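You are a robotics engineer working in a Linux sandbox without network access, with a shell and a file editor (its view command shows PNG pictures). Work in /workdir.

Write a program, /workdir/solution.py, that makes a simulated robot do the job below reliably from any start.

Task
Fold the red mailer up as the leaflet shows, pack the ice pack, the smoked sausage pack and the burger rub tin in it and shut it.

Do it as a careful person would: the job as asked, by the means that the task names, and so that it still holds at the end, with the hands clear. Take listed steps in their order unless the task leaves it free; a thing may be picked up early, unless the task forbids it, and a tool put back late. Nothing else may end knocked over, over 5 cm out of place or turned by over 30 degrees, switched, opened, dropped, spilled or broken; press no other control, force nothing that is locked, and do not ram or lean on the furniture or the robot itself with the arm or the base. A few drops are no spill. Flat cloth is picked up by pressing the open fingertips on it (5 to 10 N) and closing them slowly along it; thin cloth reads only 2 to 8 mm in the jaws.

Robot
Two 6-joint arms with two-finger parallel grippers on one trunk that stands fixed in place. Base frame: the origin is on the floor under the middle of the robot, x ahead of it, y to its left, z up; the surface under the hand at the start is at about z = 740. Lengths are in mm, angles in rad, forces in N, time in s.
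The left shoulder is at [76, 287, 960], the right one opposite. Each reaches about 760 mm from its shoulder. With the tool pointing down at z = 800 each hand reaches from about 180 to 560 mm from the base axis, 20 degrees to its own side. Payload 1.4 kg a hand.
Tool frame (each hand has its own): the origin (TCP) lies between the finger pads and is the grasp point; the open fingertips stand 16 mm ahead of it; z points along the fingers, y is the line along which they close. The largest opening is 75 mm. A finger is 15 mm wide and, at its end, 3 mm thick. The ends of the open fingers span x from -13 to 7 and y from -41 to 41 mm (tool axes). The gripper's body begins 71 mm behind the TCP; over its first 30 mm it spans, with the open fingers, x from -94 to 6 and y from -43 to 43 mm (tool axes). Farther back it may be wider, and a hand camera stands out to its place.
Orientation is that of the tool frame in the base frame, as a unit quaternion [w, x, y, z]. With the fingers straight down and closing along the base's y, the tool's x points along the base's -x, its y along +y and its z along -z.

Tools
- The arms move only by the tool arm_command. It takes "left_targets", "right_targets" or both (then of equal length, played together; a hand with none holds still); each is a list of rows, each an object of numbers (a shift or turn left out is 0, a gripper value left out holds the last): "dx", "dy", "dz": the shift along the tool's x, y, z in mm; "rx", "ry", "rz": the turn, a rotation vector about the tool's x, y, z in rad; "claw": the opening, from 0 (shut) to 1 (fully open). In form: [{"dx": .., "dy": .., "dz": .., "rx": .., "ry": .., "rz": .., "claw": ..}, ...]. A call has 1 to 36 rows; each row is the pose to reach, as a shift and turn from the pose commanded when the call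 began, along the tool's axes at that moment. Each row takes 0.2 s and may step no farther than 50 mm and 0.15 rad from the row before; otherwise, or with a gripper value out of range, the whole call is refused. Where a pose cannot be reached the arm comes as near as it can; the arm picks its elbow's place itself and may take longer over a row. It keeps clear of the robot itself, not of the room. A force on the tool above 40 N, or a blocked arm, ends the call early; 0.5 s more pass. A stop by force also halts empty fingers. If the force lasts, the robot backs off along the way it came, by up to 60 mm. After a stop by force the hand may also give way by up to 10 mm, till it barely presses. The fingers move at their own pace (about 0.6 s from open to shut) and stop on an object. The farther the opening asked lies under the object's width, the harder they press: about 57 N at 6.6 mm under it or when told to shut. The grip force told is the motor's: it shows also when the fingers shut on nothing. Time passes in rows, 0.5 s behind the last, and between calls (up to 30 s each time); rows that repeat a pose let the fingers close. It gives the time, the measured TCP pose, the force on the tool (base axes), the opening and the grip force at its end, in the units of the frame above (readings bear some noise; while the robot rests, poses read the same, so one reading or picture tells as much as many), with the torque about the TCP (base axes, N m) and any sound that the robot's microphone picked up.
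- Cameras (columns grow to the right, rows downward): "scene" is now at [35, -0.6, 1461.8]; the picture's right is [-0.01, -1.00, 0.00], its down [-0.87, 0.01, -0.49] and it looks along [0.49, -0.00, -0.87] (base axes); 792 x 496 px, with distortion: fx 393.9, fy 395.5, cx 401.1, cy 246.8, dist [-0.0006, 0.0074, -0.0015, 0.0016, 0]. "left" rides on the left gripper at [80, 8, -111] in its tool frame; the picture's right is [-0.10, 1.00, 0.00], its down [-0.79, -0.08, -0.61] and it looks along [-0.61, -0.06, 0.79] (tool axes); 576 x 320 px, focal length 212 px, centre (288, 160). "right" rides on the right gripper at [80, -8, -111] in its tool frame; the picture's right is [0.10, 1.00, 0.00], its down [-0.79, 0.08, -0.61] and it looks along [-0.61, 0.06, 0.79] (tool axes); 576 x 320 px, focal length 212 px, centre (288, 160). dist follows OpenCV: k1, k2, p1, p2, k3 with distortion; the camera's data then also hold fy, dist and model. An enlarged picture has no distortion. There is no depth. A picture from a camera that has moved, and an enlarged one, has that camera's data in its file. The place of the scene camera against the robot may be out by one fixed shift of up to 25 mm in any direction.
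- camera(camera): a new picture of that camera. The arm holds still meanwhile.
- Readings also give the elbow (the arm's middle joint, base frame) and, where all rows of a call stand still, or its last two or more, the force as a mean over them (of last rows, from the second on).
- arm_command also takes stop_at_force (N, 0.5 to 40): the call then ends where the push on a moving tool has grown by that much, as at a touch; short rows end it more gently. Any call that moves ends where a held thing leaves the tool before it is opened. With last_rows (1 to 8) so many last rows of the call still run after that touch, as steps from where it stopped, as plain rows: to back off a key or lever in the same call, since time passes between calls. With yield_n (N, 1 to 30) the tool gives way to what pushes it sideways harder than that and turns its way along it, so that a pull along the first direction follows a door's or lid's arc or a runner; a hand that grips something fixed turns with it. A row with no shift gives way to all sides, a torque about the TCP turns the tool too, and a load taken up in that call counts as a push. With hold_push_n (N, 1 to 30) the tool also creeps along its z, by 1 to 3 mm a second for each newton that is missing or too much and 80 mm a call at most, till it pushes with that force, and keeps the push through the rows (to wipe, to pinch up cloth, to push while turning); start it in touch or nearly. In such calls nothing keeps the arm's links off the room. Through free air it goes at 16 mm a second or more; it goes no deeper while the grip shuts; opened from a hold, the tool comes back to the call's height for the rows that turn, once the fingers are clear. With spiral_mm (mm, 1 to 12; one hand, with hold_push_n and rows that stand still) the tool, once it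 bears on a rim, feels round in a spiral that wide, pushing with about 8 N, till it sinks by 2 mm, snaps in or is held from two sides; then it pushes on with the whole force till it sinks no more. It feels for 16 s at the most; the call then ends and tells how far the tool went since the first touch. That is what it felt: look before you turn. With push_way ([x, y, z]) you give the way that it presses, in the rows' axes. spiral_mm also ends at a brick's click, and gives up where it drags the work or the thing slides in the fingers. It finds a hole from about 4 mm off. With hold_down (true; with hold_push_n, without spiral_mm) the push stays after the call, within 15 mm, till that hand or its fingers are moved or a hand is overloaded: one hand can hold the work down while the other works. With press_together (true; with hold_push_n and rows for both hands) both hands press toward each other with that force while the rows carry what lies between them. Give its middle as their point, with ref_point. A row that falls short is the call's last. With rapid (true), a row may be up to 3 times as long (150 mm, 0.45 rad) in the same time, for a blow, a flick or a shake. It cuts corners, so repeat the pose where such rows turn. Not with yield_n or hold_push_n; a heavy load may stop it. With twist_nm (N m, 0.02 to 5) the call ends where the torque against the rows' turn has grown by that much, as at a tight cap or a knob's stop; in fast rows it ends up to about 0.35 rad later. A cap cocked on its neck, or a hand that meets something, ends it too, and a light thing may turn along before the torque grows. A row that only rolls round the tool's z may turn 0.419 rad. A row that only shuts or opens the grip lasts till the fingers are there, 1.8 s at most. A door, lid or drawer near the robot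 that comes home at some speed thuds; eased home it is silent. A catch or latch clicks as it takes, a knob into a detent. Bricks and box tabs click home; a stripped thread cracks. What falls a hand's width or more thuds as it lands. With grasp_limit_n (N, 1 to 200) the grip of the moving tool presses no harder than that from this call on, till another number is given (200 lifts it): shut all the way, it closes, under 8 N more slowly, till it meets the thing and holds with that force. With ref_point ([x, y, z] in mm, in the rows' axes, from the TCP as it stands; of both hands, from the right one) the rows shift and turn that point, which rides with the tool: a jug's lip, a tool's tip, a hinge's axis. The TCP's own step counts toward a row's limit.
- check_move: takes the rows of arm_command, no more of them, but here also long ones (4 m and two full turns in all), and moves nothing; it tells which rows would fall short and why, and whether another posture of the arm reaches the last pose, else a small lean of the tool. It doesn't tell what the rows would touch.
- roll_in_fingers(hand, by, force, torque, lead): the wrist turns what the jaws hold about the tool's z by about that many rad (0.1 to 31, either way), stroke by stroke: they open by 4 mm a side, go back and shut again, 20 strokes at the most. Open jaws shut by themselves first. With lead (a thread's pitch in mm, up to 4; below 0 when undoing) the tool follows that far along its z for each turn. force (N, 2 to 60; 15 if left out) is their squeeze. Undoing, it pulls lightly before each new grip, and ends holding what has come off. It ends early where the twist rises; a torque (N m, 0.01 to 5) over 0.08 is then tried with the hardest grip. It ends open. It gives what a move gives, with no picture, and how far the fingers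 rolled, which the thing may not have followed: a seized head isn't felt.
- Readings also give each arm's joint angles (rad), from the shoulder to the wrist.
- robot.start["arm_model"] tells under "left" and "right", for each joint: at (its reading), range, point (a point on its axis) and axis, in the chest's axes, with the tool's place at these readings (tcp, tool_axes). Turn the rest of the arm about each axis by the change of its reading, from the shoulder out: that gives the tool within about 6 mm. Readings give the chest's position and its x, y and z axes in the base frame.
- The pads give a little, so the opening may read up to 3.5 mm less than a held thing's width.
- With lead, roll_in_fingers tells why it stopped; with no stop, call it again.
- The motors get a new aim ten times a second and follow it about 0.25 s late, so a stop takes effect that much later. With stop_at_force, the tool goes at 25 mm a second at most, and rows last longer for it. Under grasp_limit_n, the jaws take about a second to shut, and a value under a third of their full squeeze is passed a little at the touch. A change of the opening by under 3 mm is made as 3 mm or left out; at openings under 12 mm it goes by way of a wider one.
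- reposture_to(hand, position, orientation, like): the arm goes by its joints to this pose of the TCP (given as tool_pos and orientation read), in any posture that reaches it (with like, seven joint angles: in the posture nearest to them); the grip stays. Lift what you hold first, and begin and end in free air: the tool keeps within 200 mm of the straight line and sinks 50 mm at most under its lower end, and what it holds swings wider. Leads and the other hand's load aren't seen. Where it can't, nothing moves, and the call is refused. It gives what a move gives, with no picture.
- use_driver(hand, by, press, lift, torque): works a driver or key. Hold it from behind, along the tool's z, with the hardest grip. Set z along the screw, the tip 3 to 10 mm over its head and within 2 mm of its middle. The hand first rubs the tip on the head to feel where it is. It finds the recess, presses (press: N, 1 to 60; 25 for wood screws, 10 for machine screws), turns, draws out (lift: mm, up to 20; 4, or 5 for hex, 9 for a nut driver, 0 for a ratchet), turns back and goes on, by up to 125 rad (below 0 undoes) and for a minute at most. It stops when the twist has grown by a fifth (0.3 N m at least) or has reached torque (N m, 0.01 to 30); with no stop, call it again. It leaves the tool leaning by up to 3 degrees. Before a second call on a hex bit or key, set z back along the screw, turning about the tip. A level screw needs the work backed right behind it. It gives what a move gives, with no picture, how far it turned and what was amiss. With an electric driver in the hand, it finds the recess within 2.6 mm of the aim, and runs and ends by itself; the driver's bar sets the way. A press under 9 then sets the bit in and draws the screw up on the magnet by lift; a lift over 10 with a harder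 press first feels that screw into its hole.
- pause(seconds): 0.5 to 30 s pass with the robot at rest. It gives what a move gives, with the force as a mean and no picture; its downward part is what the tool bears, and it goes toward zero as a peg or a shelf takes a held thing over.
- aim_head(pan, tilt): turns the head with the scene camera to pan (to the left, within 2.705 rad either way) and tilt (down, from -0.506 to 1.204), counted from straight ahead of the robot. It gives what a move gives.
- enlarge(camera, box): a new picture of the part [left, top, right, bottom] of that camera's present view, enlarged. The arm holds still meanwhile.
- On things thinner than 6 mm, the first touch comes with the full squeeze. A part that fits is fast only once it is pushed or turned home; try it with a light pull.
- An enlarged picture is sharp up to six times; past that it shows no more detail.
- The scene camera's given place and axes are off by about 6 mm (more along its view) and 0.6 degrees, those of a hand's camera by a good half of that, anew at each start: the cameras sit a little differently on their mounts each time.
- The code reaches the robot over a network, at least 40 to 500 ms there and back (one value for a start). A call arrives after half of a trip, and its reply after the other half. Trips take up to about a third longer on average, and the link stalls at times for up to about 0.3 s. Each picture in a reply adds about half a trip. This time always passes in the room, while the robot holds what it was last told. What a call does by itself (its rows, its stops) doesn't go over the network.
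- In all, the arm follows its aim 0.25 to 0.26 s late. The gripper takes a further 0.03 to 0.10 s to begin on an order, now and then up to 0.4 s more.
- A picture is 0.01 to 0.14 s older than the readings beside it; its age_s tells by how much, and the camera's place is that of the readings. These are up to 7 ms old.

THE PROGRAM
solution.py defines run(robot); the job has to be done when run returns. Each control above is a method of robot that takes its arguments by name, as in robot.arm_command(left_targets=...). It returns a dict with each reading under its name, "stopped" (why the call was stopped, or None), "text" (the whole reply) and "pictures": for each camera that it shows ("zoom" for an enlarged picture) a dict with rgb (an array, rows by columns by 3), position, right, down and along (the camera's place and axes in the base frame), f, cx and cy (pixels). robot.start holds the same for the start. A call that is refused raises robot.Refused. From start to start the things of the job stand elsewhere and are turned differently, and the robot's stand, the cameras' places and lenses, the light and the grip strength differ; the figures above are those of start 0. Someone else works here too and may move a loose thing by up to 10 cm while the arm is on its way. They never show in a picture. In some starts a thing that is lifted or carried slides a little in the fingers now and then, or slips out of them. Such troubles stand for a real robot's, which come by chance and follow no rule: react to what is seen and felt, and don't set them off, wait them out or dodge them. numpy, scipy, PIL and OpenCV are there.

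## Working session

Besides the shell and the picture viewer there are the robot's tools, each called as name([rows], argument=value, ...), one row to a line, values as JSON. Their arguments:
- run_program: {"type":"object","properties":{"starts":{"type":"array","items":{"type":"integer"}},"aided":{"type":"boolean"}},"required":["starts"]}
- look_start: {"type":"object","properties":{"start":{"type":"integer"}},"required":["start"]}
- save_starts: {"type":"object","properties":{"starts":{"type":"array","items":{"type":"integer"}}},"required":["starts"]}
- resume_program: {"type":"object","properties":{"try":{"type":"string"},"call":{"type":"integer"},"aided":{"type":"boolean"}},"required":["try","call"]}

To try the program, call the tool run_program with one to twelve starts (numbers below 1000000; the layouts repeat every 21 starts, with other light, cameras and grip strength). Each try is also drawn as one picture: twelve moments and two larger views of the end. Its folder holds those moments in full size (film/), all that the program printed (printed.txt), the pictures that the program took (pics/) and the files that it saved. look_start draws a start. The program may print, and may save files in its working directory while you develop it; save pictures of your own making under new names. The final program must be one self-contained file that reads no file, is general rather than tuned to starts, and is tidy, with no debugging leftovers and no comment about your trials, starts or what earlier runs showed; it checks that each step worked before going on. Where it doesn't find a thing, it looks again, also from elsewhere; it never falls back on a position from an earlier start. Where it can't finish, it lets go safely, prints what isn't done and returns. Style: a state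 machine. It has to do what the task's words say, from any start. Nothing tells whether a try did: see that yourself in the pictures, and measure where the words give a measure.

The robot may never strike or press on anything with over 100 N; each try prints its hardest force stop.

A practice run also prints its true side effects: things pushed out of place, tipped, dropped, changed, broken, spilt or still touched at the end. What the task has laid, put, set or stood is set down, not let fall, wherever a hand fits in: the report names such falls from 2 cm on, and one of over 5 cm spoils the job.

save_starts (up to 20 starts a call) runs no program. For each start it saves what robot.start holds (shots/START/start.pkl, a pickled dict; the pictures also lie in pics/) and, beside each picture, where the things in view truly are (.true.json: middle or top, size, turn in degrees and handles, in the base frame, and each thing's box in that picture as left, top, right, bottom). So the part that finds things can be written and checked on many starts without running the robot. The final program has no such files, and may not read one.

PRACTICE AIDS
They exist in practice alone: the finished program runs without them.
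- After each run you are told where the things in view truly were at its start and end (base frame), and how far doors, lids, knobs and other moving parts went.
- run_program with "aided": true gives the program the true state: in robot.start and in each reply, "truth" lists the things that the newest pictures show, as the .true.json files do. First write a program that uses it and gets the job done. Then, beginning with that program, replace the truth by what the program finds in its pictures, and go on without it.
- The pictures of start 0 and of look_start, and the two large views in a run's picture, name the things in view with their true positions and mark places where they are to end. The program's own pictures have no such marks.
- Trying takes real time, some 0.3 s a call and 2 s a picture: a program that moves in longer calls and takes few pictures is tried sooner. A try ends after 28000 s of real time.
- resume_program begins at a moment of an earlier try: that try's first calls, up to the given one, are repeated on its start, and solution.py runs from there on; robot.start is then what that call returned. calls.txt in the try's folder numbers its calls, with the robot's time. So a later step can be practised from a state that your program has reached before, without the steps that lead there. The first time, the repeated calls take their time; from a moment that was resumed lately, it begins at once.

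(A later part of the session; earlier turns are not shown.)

```bash
cd /workdir; ls runs/002_start0 runs/002_start0/*/; cat runs/002_start0/calls.txt; python3 - <<'E'
import json,numpy as np
T=json.load(open('runs/002_start0/truth.json'))
T=T['things'] if isinstance(T,dict) else T
m=[t for t in T if t['name']=='red mailer'][0]
a=np.radians(-76.2+90); R=np.array([[np.cos(a),np.sin(a),0],[-np.sin(a),np.cos(a),0],[0,0,1]]); c=np.array(m['centre'])
for t in T:
    f=lambda p: np.round(R@(np.array(p)-c),0).tolist()
    print(t['name'], f(t.get('centre',t.get('top'))), 'piv',f(t['pivot']) if 'pivot' in t else '', 'h',[f(h) for h in t.get('handles',[])], t.get('shut_open'), t.get('axis'))
E
```

```text
runs/002_start0:
calls.txt
film
film.png
pics
printed.txt
solution.py
truth.json

runs/002_start0/film/:
00_0s.png
01_0s.png
02_3s.png
03_3s.png
04_3s.png
05_3s.png
06_5s.png
07_5s.png
08_5s.png
09_5s.png
10_6s.png
11_6s.png

runs/002_start0/pics/:
000_left.json
000_left.png
000_right.json
000_right.png
000_scene.json
000_scene.png
002_scene.json
002_scene.png
003_zoom.json
003_zoom.png
005_scene.json
005_scene.png
006_zoom.json
006_zoom.png
1 2.3 s arm_command
2 2.6 s camera
3 3.0 s enlarge
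4 4.7 s aim_head
5 5.0 s camera
6 5.5 s enlarge
red mailer [0.0, 0.0, 0.0] piv  h [] None None
ice pack [-22.0, -409.0, 8.0] piv  h [] None None
red mailer inside [4.0, 0.0, 2.0] piv  h [] None None
smoked sausage pack [185.0, 291.0, 8.0] piv  h [] None None
burger rub tin [-100.0, -285.0, 8.0] piv  h [] None None
red mailer left inner wall [-0.0, 216.0, 0.0] piv [-0.0, 183.0, 0.0] h [[-0.0, 242.0, 0.0]] [90.0, 0.0] [0.97, 0.24, 0.0]
red mailer left wall top [-0.0, 180.0, 0.0] piv [0.0, 176.0, 0.0] h [] [90.0, 0.0] [0.97, 0.24, 0.0]
red mailer left outer wall [-0.0, 142.0, 0.0] piv [-0.0, 108.0, 0.0] h [] [90.0, 0.0] [0.97, 0.24, 0.0]
red mailer left front ear [-99.0, 134.0, 0.0] piv [-101.0, 105.0, 0.0] h [[-95.0, 159.0, 0.0]] [90.0, 0.0] [0.97, 0.24, 0.0]
red mailer left back ear [99.0, 135.0, 0.0] piv [101.0, 105.0, 0.0] h [[95.0, 160.0, 0.0]] [90.0, 0.0] [0.97, 0.24, 0.0]
red mailer right inner wall [0.0, -216.0, 0.0] piv [0.0, -183.0, 0.0] h [[1.0, -242.0, 0.0]] [90.0, 0.0] [-0.97, -0.24, 0.0]
red mailer right front ear [-99.0, -135.0, 0.0] piv [-101.0, -105.0, 0.0] h [[-95.0, -160.0, 0.0]] [90.0, 0.0] [-0.97, -0.24, 0.0]
red mailer right wall top [1.0, -179.0, 0.0] piv [1.0, -176.0, 0.0] h [] [90.0, 0.0] [-0.97, -0.24, 0.0]
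```

View /workdir/runs/002_start0/pics/003_zoom.png

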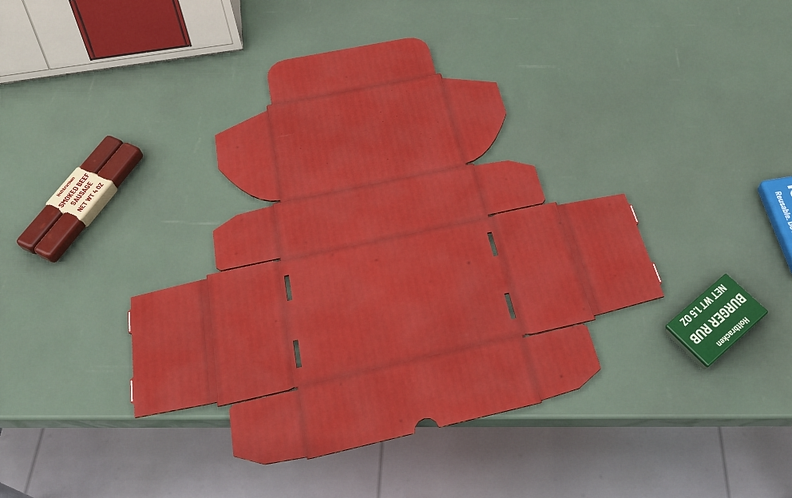

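View /workdir/runs/002_start0/pics/005_scene.png

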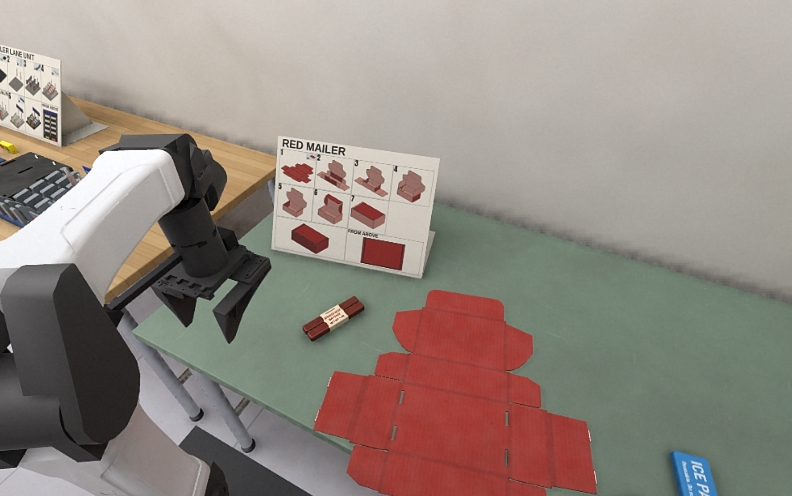

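View /workdir/runs/002_start0/pics/006_zoom.png

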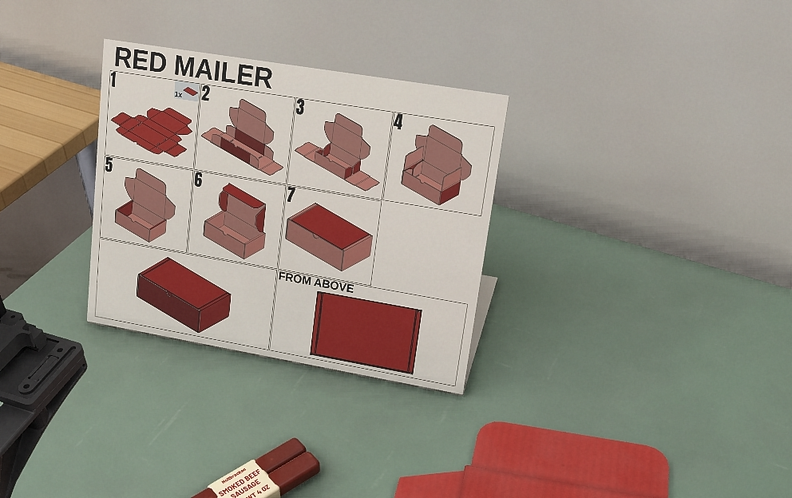

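```bash
cd /workdir; cat > solution.py <<'E'
import numpy as np, json, pickle
def run(robot):
    rows_l=[dict(dy=40*(i+1), dx=0) for i in range(8)]
    rows_r=[dict(dy=-40*(i+1), dx=0) for i in range(8)]
    r=robot.arm_command(left_targets=rows_l,right_targets=rows_r)
    r=robot.enlarge(camera='scene',box=[200,130,500,370])
    json.dump(r['truth'],open('truth.json','w'))
    r=robot.enlarge(camera='scene',box=[210,245,342,328+10])
    r=robot.enlarge(camera='scene',box=[370,215,502,300])
    r=robot.enlarge(camera='scene',box=[260,140,420,240])
    r=robot.enlarge(camera='scene',box=[260,280,460,360])
    r=robot.aim_head(pan=0.55,tilt=0.62)
    r=robot.camera(camera='scene')
    r=robot.enlarge(camera='scene',box=[310,185,442,268])
    r=robot.enlarge(camera='scene',box=[350,190,482,273])
    r=robot.enlarge(camera='scene',box=[310,235,442,318])
E
```

```text
(no output)
```

run_program(starts=[0], aided=true)

```text
start 0: the program ran to its end; ended at 8 s after 11 calls; force stops 0; side effects: none; picture: runs/003_start0/film.png
truly, at the start (base frame, mm): red mailer middle [389.0, 79.0, 741.0], turned -76.0 degrees; ice pack middle [465.0, -324.0, 749.0], turned -169.0 degrees; red mailer inside top [393.0, 80.0, 743.0], turned -76.0 degrees; smoked sausage pack middle [499.0, 406.0, 749.0], turned -25.0 degrees; burger rub tin middle [360.0, -222.0, 749.0], turned 131.0 degrees; red mailer right front ear middle [325.0, -76.0, 741.0], turned to -0.0 degrees (shut 90.0, open 0.0); red mailer front wall middle [292.0, 55.0, 741.0], turned to 0.0 degrees (shut 90.0, open 0.0); red mailer left front ear middle [261.0, 186.0, 741.0], turned to -0.0 degrees (shut 90.0, open 0.0); red mailer right outer wall middle [424.0, -59.0, 741.0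], turned to 0.0 degrees (shut 90.0, open 0.0); red mailer left outer wall middle [355.0, 217.0, 741.0], turned to 0.0 degrees (shut 90.0, open 0.0); red mailer right wall top middle [433.0, -95.0, 741.0], turned to 0.0 degrees (shut 90.0, open 0.0); red mailer right inner wall middle [441.0, -131.0, 741.0], turned to 0.0 degrees (shut 90.0, open 0.0); red mailer left wall top middle [346.0, 254.0, 741.0], turned to 0.0 degrees (shut 90.0, open 0.0); red mailer left inner wall middle [337.0, 289.0, 741.0], turned to 0.0 degrees (shut 90.0, open 0.0); red mailer back wall middle [487.0, 103.0, 741.0], turned to -0.0 degrees (shut 90.0, open 0.0); red mailer left back ear middle [453.0, 234.0, 741.0], turned to 0.0 degrees (shut 90.0, open 0.0)
truly, at the end (base frame, mm): red mailer middle [389.0, 79.0, 741.0], turned -76.0 degrees; ice pack middle [465.0, -324.0, 749.0], turned -169.0 degrees; red mailer inside top [393.0, 80.0, 743.0], turned -76.0 degrees; smoked sausage pack middle [499.0, 406.0, 749.0], turned -25.0 degrees; burger rub tin middle [360.0, -222.0, 749.0], turned 131.0 degrees; red mailer left inner wall middle [337.0, 289.0, 741.0], turned to 0.0 degrees (shut 90.0, open 0.0); red mailer left wall top middle [346.0, 254.0, 741.0], turned to 0.0 degrees (shut 90.0, open 0.0); red mailer left outer wall middle [355.0, 217.0, 741.0], turned to 0.0 degrees (shut 90.0, open 0.0); red mailer left front ear middle [261.0, 186.0, 741.0], turned to -0.0 degrees (shut 90.0, open 0.0); red mailer left back ear middle [453.0, 234.0, 741.0], turned to 0.0 degrees (shut 90.0, open 0.0); red mailer right inner wall middle [441.0, -131.0, 741.0], turned to 0.0 degrees (shut 90.0, open 0.0); red mailer right front ear middle [325.0, -76.0, 741.0], turned to -0.0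 degrees (shut 90.0, open 0.0); red mailer right wall top middle [433.0, -95.0, 741.0], turned to 0.0 degrees (shut 90.0, open 0.0)
truly, parts that move: red mailer right front ear turns from 90 (shut) to 0 (open) degrees: -0 at the start, -0 to -0 on the way, -0 at the end; red mailer front wall turns from 90 (shut) to 0 (open) degrees: 0 at the start, 0 to 0 on the way, 0 at the end; red mailer left front ear turns from 90 (shut) to 0 (open) degrees: -0 at the start, -0 to -0 on the way, -0 at the end; red mailer right outer wall turns from 90 (shut) to 0 (open) degrees: 0 at the start, 0 to 0 on the way, 0 at the end; red mailer left outer wall turns from 90 (shut) to 0 (open) degrees: 0 at the start, 0 to 0 on the way, 0 at the end; red mailer right wall top turns from 90 (shut) to 0 (open) degrees: 0 at the start, 0 to 0 on the way, 0 at the end; red mailer right inner wall turns from 90 (shut) to 0 (open) degrees: 0 at the start, 0 to 0 on the way, 0 at the end; red mailer left wall top turns from 90 (shut) to 0 (open) degrees: 0 at the start, 0 to 0 on the way, 0 at the end
```

```bash
cd /workdir; python3 - <<'E'
from PIL import Image
p='runs/003_start0/pics/'
W=Image.new('RGB',(1584,1000))
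for j,n in enumerate(['009','010','011']):
    W.paste(Image.open(p+n+'_zoom.png'),((j%2)*792,(j//2)*500))
W.paste(Image.open(p+'003_zoom.png'),(792,500))
W.save('/tmp/a.png')
import json,numpy as np
T=json.load(open('runs/003_start0/truth.json'))
T=T['things'] if isinstance(T,dict) else T
m=[t for t in T if t['name']=='red mailer'][0]
a=np.radians(-76.2+90); R=np.array([[np.cos(a),np.sin(a),0],[-np.sin(a),np.cos(a),0],[0,0,1]]); c=np.array(m['centre'])
for t in T:
    f=lambda p: np.round(R@(np.array(p)-c),0).tolist()
    print(t['name'], f(t.get('centre',t.get('top'))), 'piv',f(t['pivot']) if 'pivot' in t else '', 'h',[f(h) for h in t.get('handles',[])], t.get('shut_open'), t.get('axis'))
E
```

```text
Traceback (most recent call last):
  File "<stdin>", line 5, in <module>
FileNotFoundError: [Errno 2] No such file or directory: 'runs/003_start0/pics/009_zoom.png'
```

View /tmp/a.png

```text
The path /tmp/a.png does not exist. Please provide a valid path.
```

```bash
cd /workdir; ls runs/003_start0 runs/003_start0/pics; cat runs/003_start0/calls.txt; cat runs/003_start0/printed.txt | tail
```

```text
runs/003_start0:
calls.txt
film
film.png
pics
printed.txt
solution.py
truth.json

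runs/003_start0/pics:
000_left.json
000_left.png
000_right.json
000_right.png
000_scene.json
000_scene.png
002_zoom.json
002_zoom.png
003_zoom.json
003_zoom.png
004_zoom.json
004_zoom.png
005_zoom.json
005_zoom.png
006_zoom.json
006_zoom.png
009_scene.json
009_scene.png
010_zoom.json
010_zoom.png
011_zoom.json
011_zoom.png
012_zoom.json
012_zoom.png
1 2.3 s arm_command
2 2.6 s enlarge
3 3.0 s enlarge
4 3.4 s enlarge
5 3.9 s enlarge
6 4.3 s enlarge
7 6.1 s aim_head
8 6.4 s camera
9 6.8 s enlarge
10 7.2 s enlarge
11 7.7 s enlarge
```

```bash
cd /workdir; python3 - <<'E'
from PIL import Image
p='runs/003_start0/pics/'
W=Image.new('RGB',(1584,1000))
for j,n in enumerate(['010','011','012']):
    W.paste(Image.open(p+n+'_zoom.png'),((j%2)*792,(j//2)*500))
W.paste(Image.open(p+'003_zoom.png'),(792,500))
W.save('/tmp/a.png')
import json,numpy as np
T=json.load(open('runs/003_start0/truth.json'))
T=T['things'] if isinstance(T,dict) else T
m=[t for t in T if t['name']=='red mailer'][0]
a=np.radians(-76.2+90); R=np.array([[np.cos(a),np.sin(a),0],[-np.sin(a),np.cos(a),0],[0,0,1]]); c=np.array(m['centre'])
for t in T:
    f=lambda p: np.round(R@(np.array(p)-c),0).tolist()
    print(t['name'], f(t.get('centre',t.get('top'))), 'piv',f(t['pivot']) if 'pivot' in t else '', 'h',[f(h) for h in t.get('handles',[])], t.get('shut_open'), t.get('axis'))
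E
```

```text
red mailer [0.0, 0.0, 0.0] piv  h [] None None
ice pack [-22.0, -409.0, 8.0] piv  h [] None None
red mailer inside [4.0, 0.0, 2.0] piv  h [] None None
smoked sausage pack [185.0, 291.0, 8.0] piv  h [] None None
burger rub tin [-100.0, -285.0, 8.0] piv  h [] None None
red mailer left inner wall [-0.0, 216.0, 0.0] piv [-0.0, 183.0, 0.0] h [[-0.0, 242.0, 0.0]] [90.0, 0.0] [0.97, 0.24, 0.0]
red mailer left wall top [-0.0, 180.0, 0.0] piv [0.0, 176.0, 0.0] h [] [90.0, 0.0] [0.97, 0.24, 0.0]
red mailer left outer wall [-0.0, 142.0, 0.0] piv [-0.0, 108.0, 0.0] h [] [90.0, 0.0] [0.97, 0.24, 0.0]
red mailer left front ear [-99.0, 134.0, 0.0] piv [-101.0, 105.0, 0.0] h [[-95.0, 159.0, 0.0]] [90.0, 0.0] [0.97, 0.24, 0.0]
red mailer left back ear [99.0, 135.0, 0.0] piv [101.0, 105.0, 0.0] h [[95.0, 160.0, 0.0]] [90.0, 0.0] [0.97, 0.24, 0.0]
red mailer right inner wall [0.0, -216.0, 0.0] piv [0.0, -183.0, 0.0] h [[1.0, -242.0, 0.0]] [90.0, 0.0] [-0.97, -0.24, 0.0]
red mailer right front ear [-99.0, -135.0, 0.0] piv [-101.0, -105.0, 0.0] h [[-95.0, -160.0, 0.0]] [90.0, 0.0] [-0.97, -0.24, 0.0]
red mailer right wall top [1.0, -179.0, 0.0] piv [1.0, -176.0, 0.0] h [] [90.0, 0.0] [-0.97, -0.24, 0.0]
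```

View /tmp/a.png

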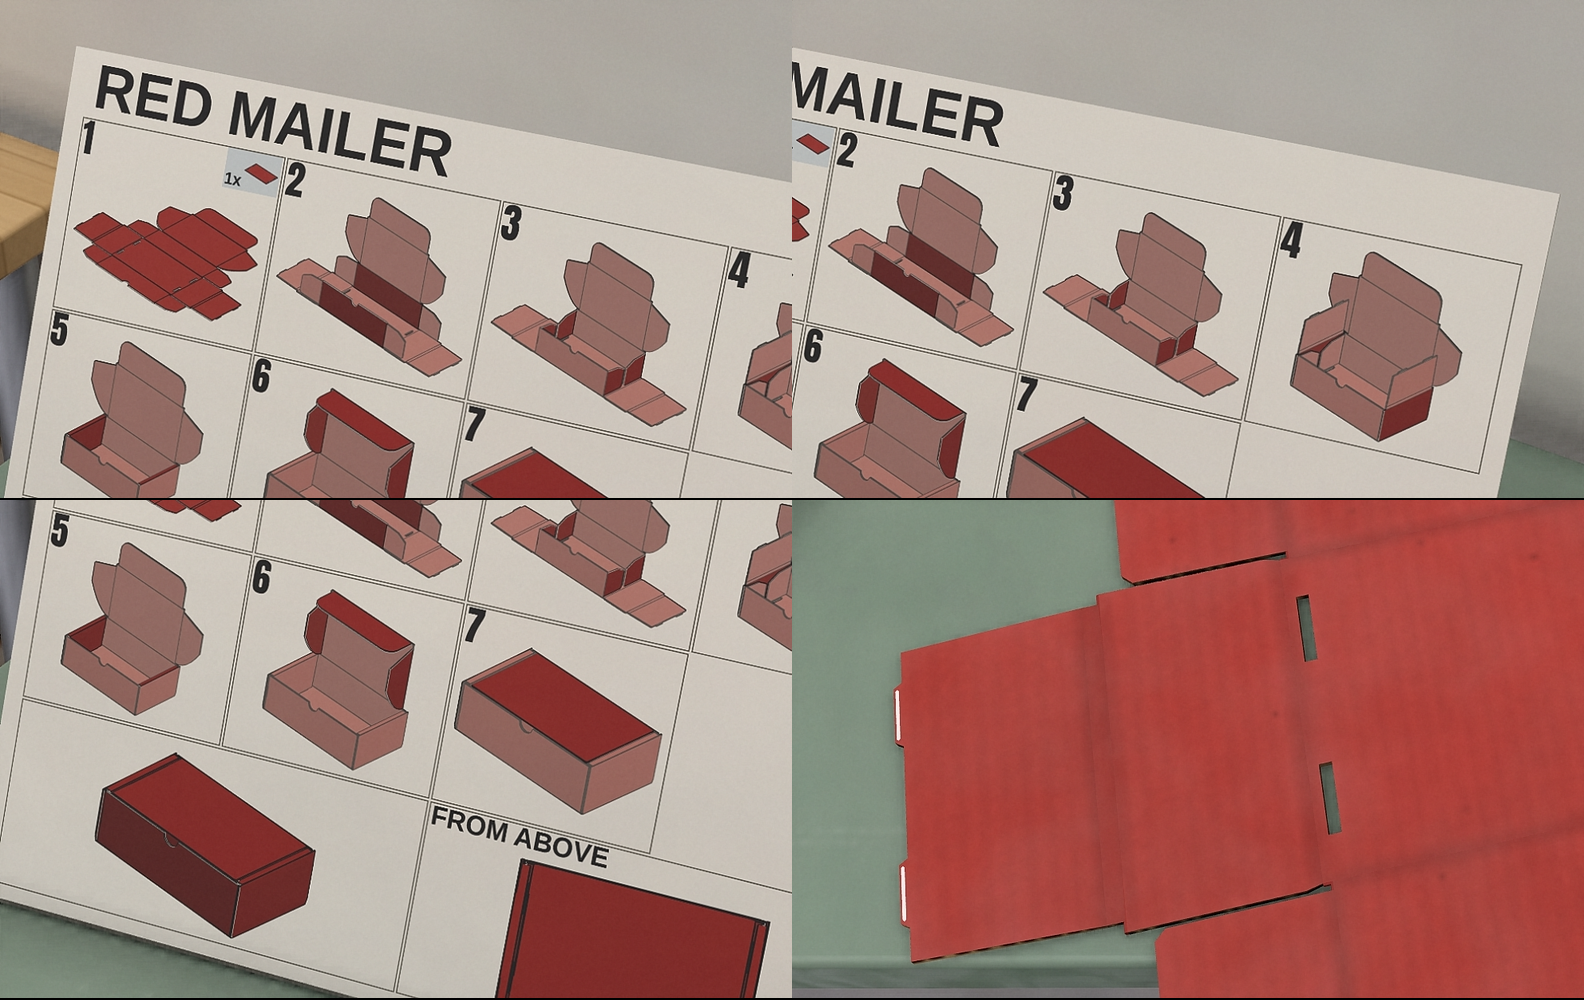

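```bash
cd /workdir; python3 - <<'E'
import json,numpy as np,glob,collections
A=collections.defaultdict(lambda: collections.defaultdict(list))
for i in range(20):
    T={}
    for f in glob.glob(f'shots/{i}/pics/*.true.json'):
        for t in json.load(open(f))['things']: T[t['name']]=t
    m=T['red mailer']; c=np.array(m['centre'])
    # refine yaw using far points
    a=np.radians(m['yaw']+90)
    if 'red mailer left inner wall' in T and 'red mailer right inner wall' in T:
        d=np.array(T['red mailer left inner wall']['handles'][0])-np.array(T['red mailer right inner wall']['handles'][0]); a=np.arctan2(d[1],d[0])-np.pi/2
    R=np.array([[np.cos(a),np.sin(a),0],[-np.sin(a),np.cos(a),0],[0,0,1]])
    for n,t in T.items():
        if not n.startswith('red'): continue
        f=lambda p: R@(np.array(p)-c)
        A[n]['c'].append(f(t.get('centre',t.get('top'))))
        if 'pivot' in t: A[n]['p'].append(f(t['pivot'])); A[n]['ax'].append(R@t['axis']); A[n]['so'].append(t['shut_open'])
        for k,h in enumerate(t.get('handles',[])): A[n]['h%d'%k].append(f(h))
for n in sorted(A):
    print(n,len(A[n]['c']),{k:np.round(np.mean(v,0),1).tolist() for k,v in A[n].items()})
E
cat runs/003_start0/pics/002_zoom.json
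```

```text
red mailer 20 {'c': [0.0, 0.0, 0.0]}
red mailer back wall 14 {'c': [100.8, -0.0, 0.0], 'p': [66.5, 0.2, 0.0], 'ax': [0.0, -1.0, 0.0], 'so': [90.0, 0.0]}
red mailer front wall 19 {'c': [-100.2, 0.1, 0.0], 'p': [-66.5, -0.0, 0.0], 'ax': [0.0, 1.0, 0.0], 'so': [90.0, 0.0]}
red mailer inside 20 {'c': [4.1, -0.1, 2.0]}
red mailer left back ear 14 {'c': [99.2, 135.0, 0.0], 'p': [101.1, 104.8, 0.0], 'ax': [1.0, -0.0, 0.0], 'so': [90.0, 0.0], 'h0': [95.1, 159.3, 0.0]}
red mailer left front ear 17 {'c': [-99.2, 135.0, 0.0], 'p': [-101.1, 104.9, 0.0], 'ax': [1.0, -0.0, 0.0], 'so': [90.0, 0.0], 'h0': [-95.2, 159.5, 0.0]}
red mailer left inner wall 17 {'c': [-0.0, 216.6, 0.0], 'p': [0.1, 183.1, 0.0], 'ax': [1.0, 0.0, 0.0], 'so': [90.0, 0.0], 'h0': [0.1, 242.4, 0.0]}
red mailer left lid wing 3 {'c': [200.0, 123.6, 0.0], 'p': [197.7, 98.0, 0.0], 'ax': [1.0, 0.0, 0.0], 'so': [90.0, 0.0], 'h0': [214.1, 148.8, 0.0]}
red mailer left outer wall 18 {'c': [0.1, 142.4, 0.0], 'p': [0.2, 108.2, 0.0], 'ax': [1.0, -0.0, 0.0], 'so': [90.0, 0.0]}
red mailer left wall top 18 {'c': [0.1, 179.9, 0.0], 'p': [-0.0, 176.2, 0.0], 'ax': [1.0, -0.0, 0.0], 'so': [90.0, 0.0]}
red mailer lid 2 {'c': [200.0, 0.7, 0.0], 'p': [134.9, 0.8, 0.0], 'ax': [0.0, -1.0, 0.0], 'so': [90.0, 0.0]}
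red mailer right back ear 14 {'c': [99.3, -135.0, 0.0], 'p': [101.3, -104.9, 0.0], 'ax': [-1.0, 0.0, 0.0], 'so': [90.0, 0.0], 'h0': [95.3, -159.4, 0.0]}
red mailer right front ear 18 {'c': [-99.2, -134.9, 0.0], 'p': [-101.3, -105.0, 0.0], 'ax': [-1.0, -0.0, 0.0], 'so': [90.0, 0.0], 'h0': [-95.2, -159.5, 0.0]}
red mailer right inner wall 19 {'c': [-0.1, -216.6, 0.0], 'p': [0.1, -183.2, 0.0], 'ax': [-1.0, 0.0, 0.0], 'so': [90.0, 0.0], 'h0': [0.0, -242.4, 0.0]}
red mailer right lid wing 6 {'c': [200.9, -122.6, 0.0], 'p': [197.7, -97.0, 0.0], 'ax': [-1.0, -0.0, 0.0], 'so': [90.0, 0.0], 'h0': [214.7, -148.0, 0.0]}
red mailer right outer wall 20 {'c': [0.0, -142.4, 0.0], 'p': [-0.0, -108.3, 0.0], 'ax': [-1.0, -0.0, 0.0], 'so': [90.0, 0.0]}
red mailer right wall top 20 {'c': [-0.0, -179.8, 0.0], 'p': [0.0, -176.3, 0.0], 'ax': [-1.0, -0.0, 0.0], 'so': [90.0, 0.0]}
red mailer tuck flap 1 {'c': [295.4, 2.0, 0.0], 'p': [264.2, 1.8, 0.0], 'ax': [0.0, -1.0, 0.0], 'so': [90.0, 0.0], 'h0': [317.6, 2.3, 0.0]}
{"position": [35.0, -0.6, 1461.8], "right": [-0.0069, -1.0, 0.0], "down": [-0.872, 0.006, -0.4895], "along": [0.4894, -0.0034, -0.872], "f": 819.8, "cx": 503.0, "cy": 241.7, "age_s": 0.035}
```

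```bash
cd /workdir; mkdir -p tools; cat > /tmp/r.py <<'E'
import json,numpy as np,cv2
p='runs/003_start0/pics/'
def warp(n,x0,x1,y0,y1,s):
    c=json.load(open(p+n+'_zoom.json')); im=cv2.imread(p+n+'_zoom.png')
    a=np.radians(13.8); 
    X,Y=np.meshgrid(np.arange(x1,x0,-1/s),np.arange(y1,y0,-1/s),indexing='ij')
    P=np.stack([389+np.cos(a)*X-np.sin(a)*Y,79+np.sin(a)*X+np.cos(a)*Y,743+0*X],-1)-np.array(c['position'])
    z=P@c['along']; u=c['cx']+c['f']*(P@c['right'])/z; v=c['cy']+c['f']*(P@c['down'])/z
    return cv2.remap(im,u.astype('f4'),v.astype('f4'),cv2.INTER_CUBIC)
s=2.4
x0,x1,y0,y1=-160,360,-280,280
w=warp('002',x0,x1,y0,y1,s)
for x in range(-150,360,50):
    cv2.line(w,(0,int((x1-x)*s)),(14,int((x1-x)*s)),(255,255,255)); cv2.putText(w,str(x),(16,int((x1-x)*s)+4),0,.4,(255,255,255))
for y in range(-250,280,50):
    cv2.line(w,(int((y1-y)*s),0),(int((y1-y)*s),14),(255,255,255)); cv2.putText(w,str(y),(int((y1-y)*s)-10,26),0,.4,(255,255,255))
cv2.imwrite('/tmp/a.png',w)
E
python3 /tmp/r.py
```

```text
(no output)
```

View /tmp/a.png

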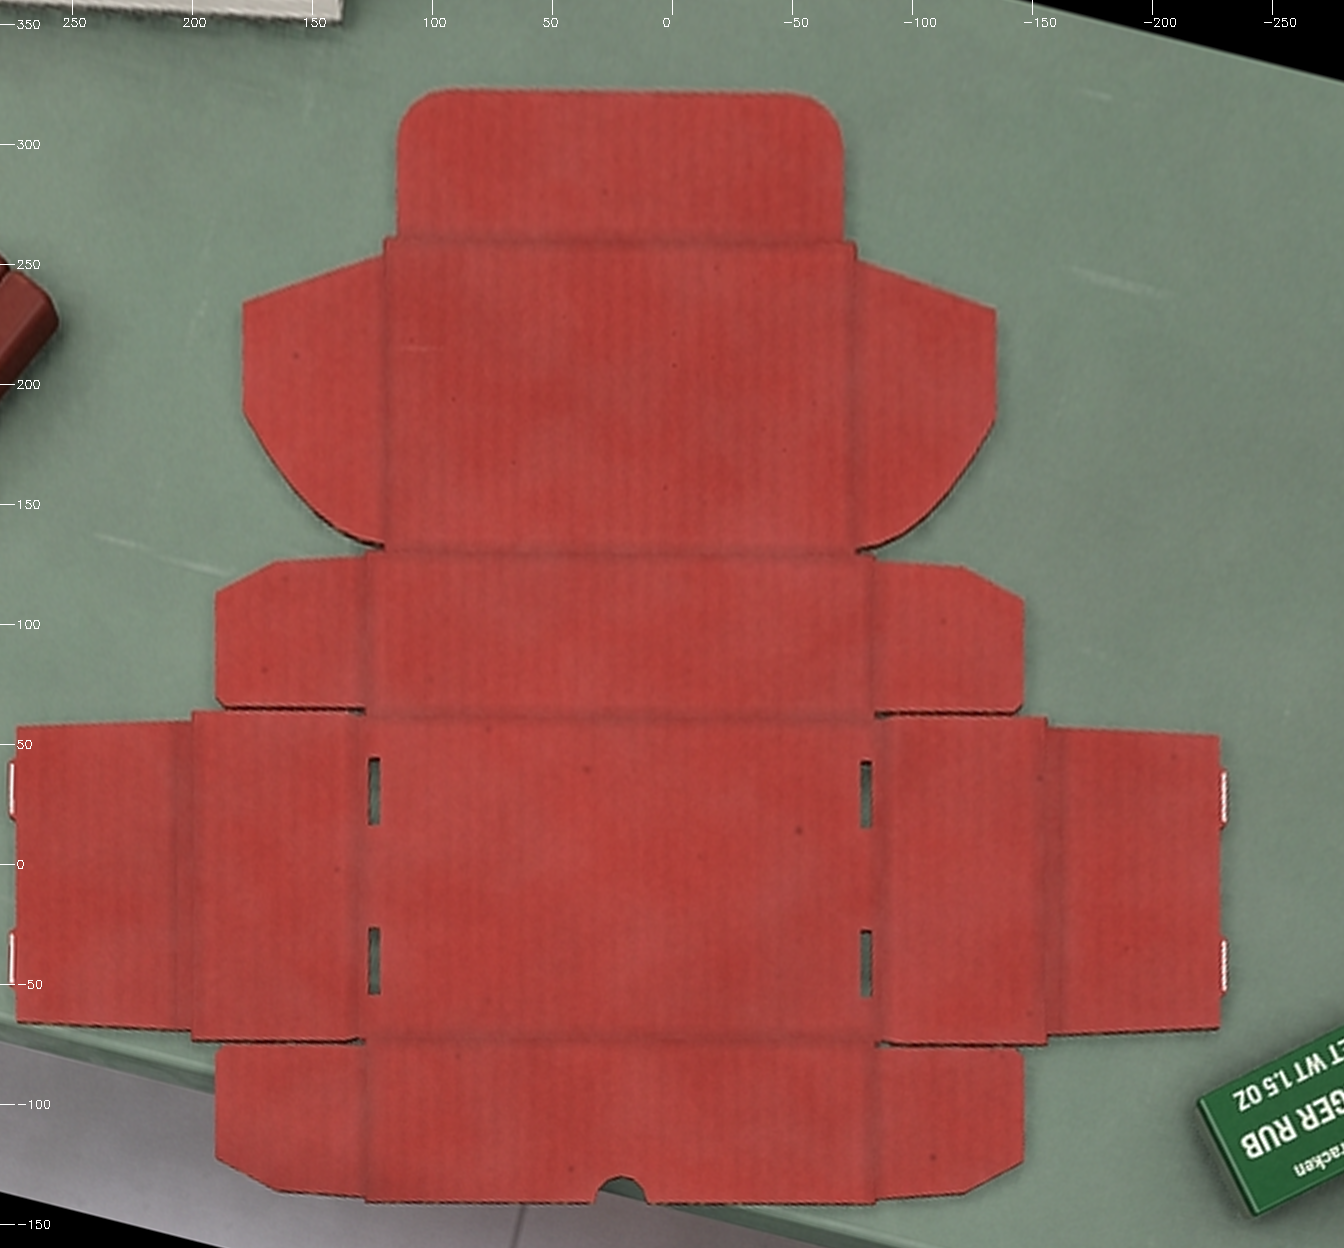

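```bash
cd /workdir
mkdir -p dev; cat > dev/base.py <<'E'
import numpy as np, json, pickle, cv2
from scipy.spatial.transform import Rotation as Rot, Slerp

def qmat(q):
    return Rot.from_quat([q[1], q[2], q[3], q[0]]).as_matrix()
def rv(v):
    return Rot.from_rotvec(v).as_matrix()
def logr(R):
    return Rot.from_matrix(R).as_rotvec()
def Rx(d): return rv([np.radians(d),0,0])
def Ry(d): return rv([0,np.radians(d),0])
def Rz(d): return rv([0,0,np.radians(d)])
DOWN=np.diag([-1.,1.,-1.])
J=[0,1,3,4,5,6]
class Kin:
    def __init__(s,m,chest):
        s.q0=np.array(m['at'])[J]; s.lim=np.array(m['range'])[J]
        s.pt=np.array(m['point'])[J]+chest; a=np.array(m['axis'])[J]; s.ax=a/np.linalg.norm(a,axis=1)[:,None]
        s.p0=np.array(m['tcp'])+chest; s.R0=Rot.from_matrix(np.array(m['tool_axes']).T).as_matrix()
    def chain(s,q):
        R=np.eye(3); t=np.zeros(3); ax=[]; pt=[]
        for i in range(6):
            ax.append(R@s.ax[i]); pt.append(R@s.pt[i]+t)
            r=cv2.Rodrigues(s.ax[i]*(q[i]-s.q0[i]))[0]
            t=t+R@(s.pt[i]-r@s.pt[i]); R=R@r
        return R@s.p0+t,R@s.R0,np.array(ax),np.array(pt)
    def fk(s,q): return s.chain(q)[:2]
    def jac(s,q):
        p,R,ax,pt=s.chain(q)
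        return p,R,np.vstack([np.cross(ax,p-pt).T,ax.T])
    def ik(s,p,R,q=None,n=60):
        q=(s.q0 if q is None else np.array(q)).copy(); W=np.array([1,1,1,200,200,200.])
        for k in range(n):
            pp,RR,Jm=s.jac(q); e=np.r_[p-pp,cv2.Rodrigues(R@RR.T)[0].ravel()]*W
            if np.linalg.norm(e)<.05: break
            A=Jm*W[:,None]; d=np.linalg.solve(A.T@A+np.eye(6)*25,A.T@e)
            d*=min(1,.4/np.abs(d).max()); q=np.clip(q+d,s.lim[:,0],s.lim[:,1])
        return q,np.linalg.norm(e)
E
cat > dev/e1.py <<'E'
class Bot:
    def __init__(s,robot):
        s.r=robot; s.last=robot.start; s.log=open('log.txt','w'); s.data=[]
        s.cmd={h:s.pose(h) for h in ('left','right')}
    def pose(s,h): return np.array(s.last[h+'_tool_pos']),qmat(s.last[h+'_orientation'])
    def say(s,*a): print(*a,file=s.log,flush=True)
    def go(s,step=40,claw=None,hold=0,**T):
        kw={k:T.pop(k) for k in list(T) if k not in('left','right')}
        n=1
        for h,(p,R) in T.items():
            p0,R0=s.cmd[h]; n=max(n,int(np.ceil(np.linalg.norm(np.array(p)-p0)/step)),int(np.ceil(np.linalg.norm(logr(R0.T@R))/.14)))
        for h,(p,R) in T.items():
            p0,R0=s.cmd[h]; d=R0.T@(np.array(p)-p0); w=logr(R0.T@R); rows=[]
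            for i in range(1,n+1+hold):
                f=min(1,i/n); row=dict(zip(('dx','dy','dz','rx','ry','rz'),map(float,np.r_[d*f,w*f])))
                if claw is not None: row['claw']=claw
                rows.append(row)
            kw[h+'_targets']=rows; s.cmd[h]=(np.array(p,float),R)
        s.last=s.r.arm_command(**kw)
        for h in T:
            p,R=s.pose(h); s.say(h,'t',s.last['clock'],'cmd',np.round(s.cmd[h][0]),'err',np.round(p-s.cmd[h][0],1),np.round(np.degrees(logr(R@s.cmd[h][1].T)),1),'F',s.last[h+'_wrist_force'],s.last['stopped'])
        return s.last
def run(robot):
    b=Bot(robot)
    T={t['name']:t for t in robot.start['truth']}
    c=np.array(T['red mailer']['centre'])
    park={'left':([250,420,1000],DOWN),'right':([250,-420,1000],DOWN)}
    b.go(**park)
    D=dict(start={k:v for k,v in robot.start.items() if k!='pictures'},views=[])
    D['scene']=robot.enlarge(camera='scene',box=[180,110,600,400])['pictures']['zoom']
    rng=np.random.default_rng(1)
    for h,sg in(('left',1),('right',-1)):
        for k in range(22):
            p=c+[rng.uniform(-110,110),sg*rng.uniform(-20,200),rng.uniform(70,200)]
            R=Rz(-sg*rng.uniform(-20,100))@Ry(rng.uniform(-25,25))@Rx(rng.uniform(-20,20))@DOWN
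            K=Kin(robot.start['arm_model'][h],np.array(robot.start['chest position']))
            q,e=K.ik(p,R)
            if e>1: b.say('skip',p); continue
            r=b.go(**{h:(p,R)},hold=1,claw=float(k%3!=0))
            pic=robot.camera(camera=h)['pictures'][h]
            sc=robot.enlarge(camera='scene',box=[180,110,600,400])['pictures']['zoom'] if k%3==0 else None
            D['views'].append(dict(h=h,cmd=(p,R),r={k:v for k,v in r.items() if k!='pictures'},pic=pic,sc=sc))
        b.go(**{h:(b.cmd[h][0]*[1,1,0]+[0,0,960],b.cmd[h][1])})
        b.go(**{h:park[h]})
    pickle.dump(D,open('D.pkl','wb'))
E
cat dev/base.py dev/e1.py > solution.py
```

```text
(no output)
```

run_program(starts=[7], aided=true)

```text
start 7: the program ran to its end; ended at 97 s after 76 calls; force stops 0; side effects: none; picture: runs/004_start7/film.png
truly, at the start (base frame, mm): red mailer middle [395.0, 51.0, 741.0], turned -86.0 degrees; ice pack middle [435.0, -265.0, 749.0], turned 174.0 degrees; red mailer inside top [399.0, 51.0, 743.0], turned -86.0 degrees; smoked sausage pack middle [345.0, 481.0, 749.0], turned 136.0 degrees; burger rub tin middle [295.0, -374.0, 749.0], turned 124.0 degrees; red mailer left outer wall middle [385.0, 193.0, 741.0], turned to 0.0 degrees (shut 90.0, open 0.0); red mailer right front ear middle [305.0, -90.0, 741.0], turned to -0.0 degrees (shut 90.0, open 0.0); red mailer left wall top middle [382.0, 231.0, 741.0], turned to 0.0 degrees (shut 90.0, open 0.0); red mailer left front ear middle [286.0, 179.0, 741.0], turned to -0.0 degrees (shut 90.0, open 0.0); red mailer left inner wall middle [379.0, 267.0, 741.0], turned to 0.0 degrees (shut 90.0, open 0.0); red mailer right wall top middle [407.0, -128.0, 741.0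], turned to 0.0 degrees (shut 90.0, open 0.0); red mailer right inner wall middle [410.0, -165.0, 741.0], turned to 0.0 degrees (shut 90.0, open 0.0); red mailer right outer wall middle [405.0, -91.0, 741.0], turned to 0.0 degrees (shut 90.0, open 0.0); red mailer left back ear middle [484.0, 193.0, 741.0], turned to 0.0 degrees (shut 90.0, open 0.0); red mailer front wall middle [295.0, 44.0, 741.0], turned to 0.0 degrees (shut 90.0, open 0.0); red mailer back wall middle [495.0, 58.0, 741.0], turned to -0.0 degrees (shut 90.0, open 0.0)
truly, at the end (base frame, mm): red mailer middle [395.0, 51.0, 741.0], turned -86.0 degrees; ice pack middle [435.0, -265.0, 749.0], turned 174.0 degrees; red mailer inside top [399.0, 51.0, 743.0], turned -86.0 degrees; smoked sausage pack middle [345.0, 481.0, 749.0], turned 136.0 degrees; burger rub tin middle [295.0, -374.0, 749.0], turned 124.0 degrees; red mailer left inner wall middle [379.0, 267.0, 741.0], turned to 0.0 degrees (shut 90.0, open 0.0); red mailer left wall top middle [382.0, 231.0, 741.0], turned to 0.0 degrees (shut 90.0, open 0.0); red mailer left front ear middle [286.0, 179.0, 741.0], turned to -0.0 degrees (shut 90.0, open 0.0); red mailer left outer wall middle [385.0, 193.0, 741.0], turned to 0.0 degrees (shut 90.0, open 0.0); red mailer right inner wall middle [410.0, -165.0, 741.0], turned to 0.0 degrees (shut 90.0, open 0.0); leaflet middle [620.0, 483.0, 873.0], turned -107.0 degrees; red mailer left back ear middle [484.0, 193.0, 741.0], turned to 0.0 degrees (shut 90.0, open 0.0); red mailer right wall top middle [407.0, -128.0, 741.0], turned to 0.0 degrees (shut 90.0, open 0.0); red mailer right front ear middle [305.0, -90.0, 741.0], turned to -0.0 degrees (shut 90.0, open 0.0); red mailer right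 outer wall middle [405.0, -91.0, 741.0], turned to 0.0 degrees (shut 90.0, open 0.0)
truly, parts that move: red mailer left outer wall turns from 90 (shut) to 0 (open) degrees: 0 at the start, 0 to 0 on the way, 0 at the end; red mailer right front ear turns from 90 (shut) to 0 (open) degrees: -0 at the start, -0 to -0 on the way, -0 at the end; red mailer left wall top turns from 90 (shut) to 0 (open) degrees: 0 at the start, 0 to 0 on the way, 0 at the end; red mailer left front ear turns from 90 (shut) to 0 (open) degrees: -0 at the start, -0 to -0 on the way, -0 at the end; red mailer left inner wall turns from 90 (shut) to 0 (open) degrees: 0 at the start, 0 to 0 on the way, 0 at the end; red mailer right wall top turns from 90 (shut) to 0 (open) degrees: 0 at the start, 0 to 0 on the way, 0 at the end; red mailer right inner wall turns from 90 (shut) to 0 (open) degrees: 0 at the start, 0 to 0 on the way, 0 at the end; red mailer right outer wall turns from 90 (shut) to 0 (open) degrees: 0 at the start, 0 to 0 on the way, 0 at the end
```

```bash
cd /workdir; cat runs/004*/log.txt | cut -c1-150
```

```text
left t 2.3 cmd [ 250.  420. 1000.] err [ 1.7  0.6 -1. ] [0.6 0.3 0. ] F [0.0, -0.3, -1.9] None
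right t 2.3 cmd [ 250. -420. 1000.] err [-2.8 -4.2 -2.1] [-0.5  0.1 -0.1] F [-2.6, 1.9, -1.9] None
left t 6.0 cmd [398. 240. 830.] err [-1.7  1.5  1.8] [ 0.1 -0.1  0.5] F [1.9, 0.4, -1.1] None
skip [467.09457064 121.02381    882.4471794 ]
left t 9.3 cmd [358. 204. 850.] err [-0.7 -0.2 -1.8] [-0.1  0.2 -0. ] F [2.9, -0.7, -0.5] None
left t 11.6 cmd [330.  89. 909.] err [-2.1  0.2  2.2] [-0.4 -0.1 -0. ] F [1.2, -1.6, -0.8] None
left t 14.3 cmd [497. 190. 881.] err [0.6 0.9 1.7] [-0.1 -0.1 -0.1] F [-2.1, 0.8, 0.8] None
left t 17.4 cmd [399.  56. 892.] err [0.7 1.1 1.5] [-0.2 -0.4  0.2] F [-4.2, 5.1, -1.1] None
left t 20.9 cmd [294. 147. 871.] err [-0.   0.1 -1.3] [ 0.4  0.3 -0.3] F [3.7, -3.2, -0.9] None
left t 24.0 cmd [415.  88. 920.] err [-0.1 -0.5  0.8] [-0.5 -0.5  0.4] F [4.8, -3.8, 0.8] None
left t 26.4 cmd [318. 211. 900.] err [-1.   0.1 -1.5] [0.6 0.2 0.1] F [1.0, -1.0, -0.2] None
skip [327.09126373  48.94157582 922.17950666]
skip [345.2906455   32.56020229 894.94371642]
left t 28.5 cmd [332. 172. 916.] err [ 0.9  1.4 -1. ] [ 0.1 -0.3  0.2] F [-2.8, 0.8, -1.0] None
skip [481.83748968 123.99771953 887.63526807]
skip [466.9015725  225.81445868 896.84619947]
left t 32.2 cmd [468.  45. 918.] err [-2.2  0.6 -1.7] [ 0.1  0.3 -0.2] F [-6.7, 3.7, -2.9] None
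left t 34.2 cmd [437.  70. 863.] err [ 1.9  0.8 -1.9] [-0.2  0.  -0. ] F [3.3, -1.8, 1.7] None
left t 38.0 cmd [308. 170. 860.] err [ 1.  -0.6 -0.7] [-0.2  0.4  0.4] F [2.3, -1.5, -0.6] None
skip [475.81051124 170.06972585 916.33566577]
left t 41.6 cmd [504.  85. 844.] err [ 2.7 -5.6 10.1] [-1.1 -1.6 -0.3] F [-9.3, 5.2, -0.5] None
skip [438.53658555  59.30810671 859.91100519]
left t 44.4 cmd [414. 216. 905.] err [ 2.7 -2.5  2.6] [-0.  -0.5  0.1] F [2.4, -0.7, 1.4] None
left t 46.8 cmd [309.  76. 848.] err [-1.1 -1.1  0.8] [-0.2  0.2 -0.1] F [0.3, -0.7, 0.7] None
left t 48.8 cmd [309.  76. 960.] err [-2.7 -1.6 -0.8] [ 0.1  0.4 -0.1] F [-1.0, 2.7, -2.7] None
left t 51.4 cmd [ 250.  420. 1000.] err [-1.2  0.7  0.2] [ 0.3 -0.2 -0.1] F [-1.6, -1.0, -2.6] None
skip [498.77179464 -99.42610968 913.84741326]
right t 54.8 cmd [437. -39. 821.] err [ 3.6 -2.9  1.4] [ 0.9  0.  -0.5] F [-2.5, -2.1, -0.4] None
right t 57.1 cmd [ 396. -102.  849.] err [ 1.3 -0.3 -1.8] [-0.2 -0.2 -0.3] F [1.2, 1.5, -1.0] None
skip [497.29290368 -17.35996926 849.38045324]
right t 59.4 cmd [326. -15. 841.] err [ 2.7 -0.3  1.6] [ 0.2 -0.3 -0.5] F [-2.1, -1.9, -0.3] None
right t 62.3 cmd [423. -82. 879.] err [-0.1  2.8 -2.2] [0.  0.4 0.2] F [2.4, 1.2, -1.1] None
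right t 64.5 cmd [ 329. -146.  910.] err [-1.5  3.1 -0.9] [ 0.1  0.2 -0.1] F [2.4, 0.9, 0.4] None
skip [368.92844518 -39.83664904 813.17396681]
right t 67.9 cmd [450. -26. 838.] err [0.6 1.1 2.5] [ 0.  -0.2 -0.3] F [-1.5, -0.4, -0.4] None
skip [504.78569411  13.32770484 921.37578784]
right t 70.9 cmd [365. -96. 814.] err [ 0.8  2.1 -0.4] [0.3 0.2 0.3] F [0.9, 0.8, -0.5] None
skip [313.07655103  22.04848949 884.06670671]
skip [474.47867065 -90.11938421 889.23704821]
right t 73.4 cmd [ 302. -141.  881.] err [ 2.6 -1.3 -1.5] [-0.1  0.  -0.3] F [1.1, -0.9, -1.4] None
right t 75.7 cmd [292.  30. 899.] err [ 1.7 -0.6 -0.5] [-0.2  0.  -0. ] F [1.9, 0.4, -0.2] None
right t 78.0 cmd [319. -41. 830.] err [ 0.  -0.6 -0.6] [-0.1  0.5 -0.2] F [-0.7, -3.0, -0.4] None
right t 80.7 cmd [295.  33. 836.] err [0.6 1.1 0.3] [ 0.2 -0.5  0.4] F [-2.5, -1.4, 0.8] None
right t 83.6 cmd [ 495. -104.  898.] err [-1.5  2.2  0.9] [ 0.3  0.4 -0. ] F [-8.2, -7.0, -1.9] None
right t 86.1 cmd [311.  -8. 823.] err [4.  2.9 1.3] [-0.1 -0.1 -0.1] F [3.1, 2.6, 0.3] None
skip [348.4321575   49.50255533 907.32277892]
right t 88.6 cmd [379. -80. 831.] err [-2.1  1.4 -2.5] [-0.3  0.4  0.3] F [1.2, 0.6, 0.0] None
right t 91.5 cmd [333. -20. 871.] err [ 0.5 -3.3 -4.8] [-0.5 -0.  -0.2] F [-0.1, -1.6, -0.9] None
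right t 93.6 cmd [333. -20. 960.] err [ 1.2 -1.4 -6. ] [-0.7  0.1  0.1] F [-2.8, -4.8, -2.2] None
right t 96.7 cmd [ 250. -420. 1000.] err [-1.1 -1.1 -3.3] [-0.5  0.   0. ] F [-0.6, 2.6, -0.2] None
```

```bash
cd /workdir; ls runs; python3 - <<'E'
import pickle,numpy as np,cv2
D=pickle.load(open('runs/004_start7/D.pkl','rb'))
V=D['views']; print(len(V),[v['h'][0] for v in V])
W=np.zeros((320*3,576*2,3),'u1')
for j,i in enumerate([0,2,4,6,16,18]):
    W[(j//2)*320:(j//2+1)*320,(j%2)*576:(j%2+1)*576]=V[i]['pic']['rgb']
cv2.imwrite('/tmp/a.png',W[...,::-1])
E
```

```text
002_start0
003_start0
004_start7
30 ['l', 'l', 'l', 'l', 'l', 'l', 'l', 'l', 'l', 'l', 'l', 'l', 'l', 'l', 'l', 'r', 'r', 'r', 'r', 'r', 'r', 'r', 'r', 'r', 'r', 'r', 'r', 'r', 'r', 'r']
```

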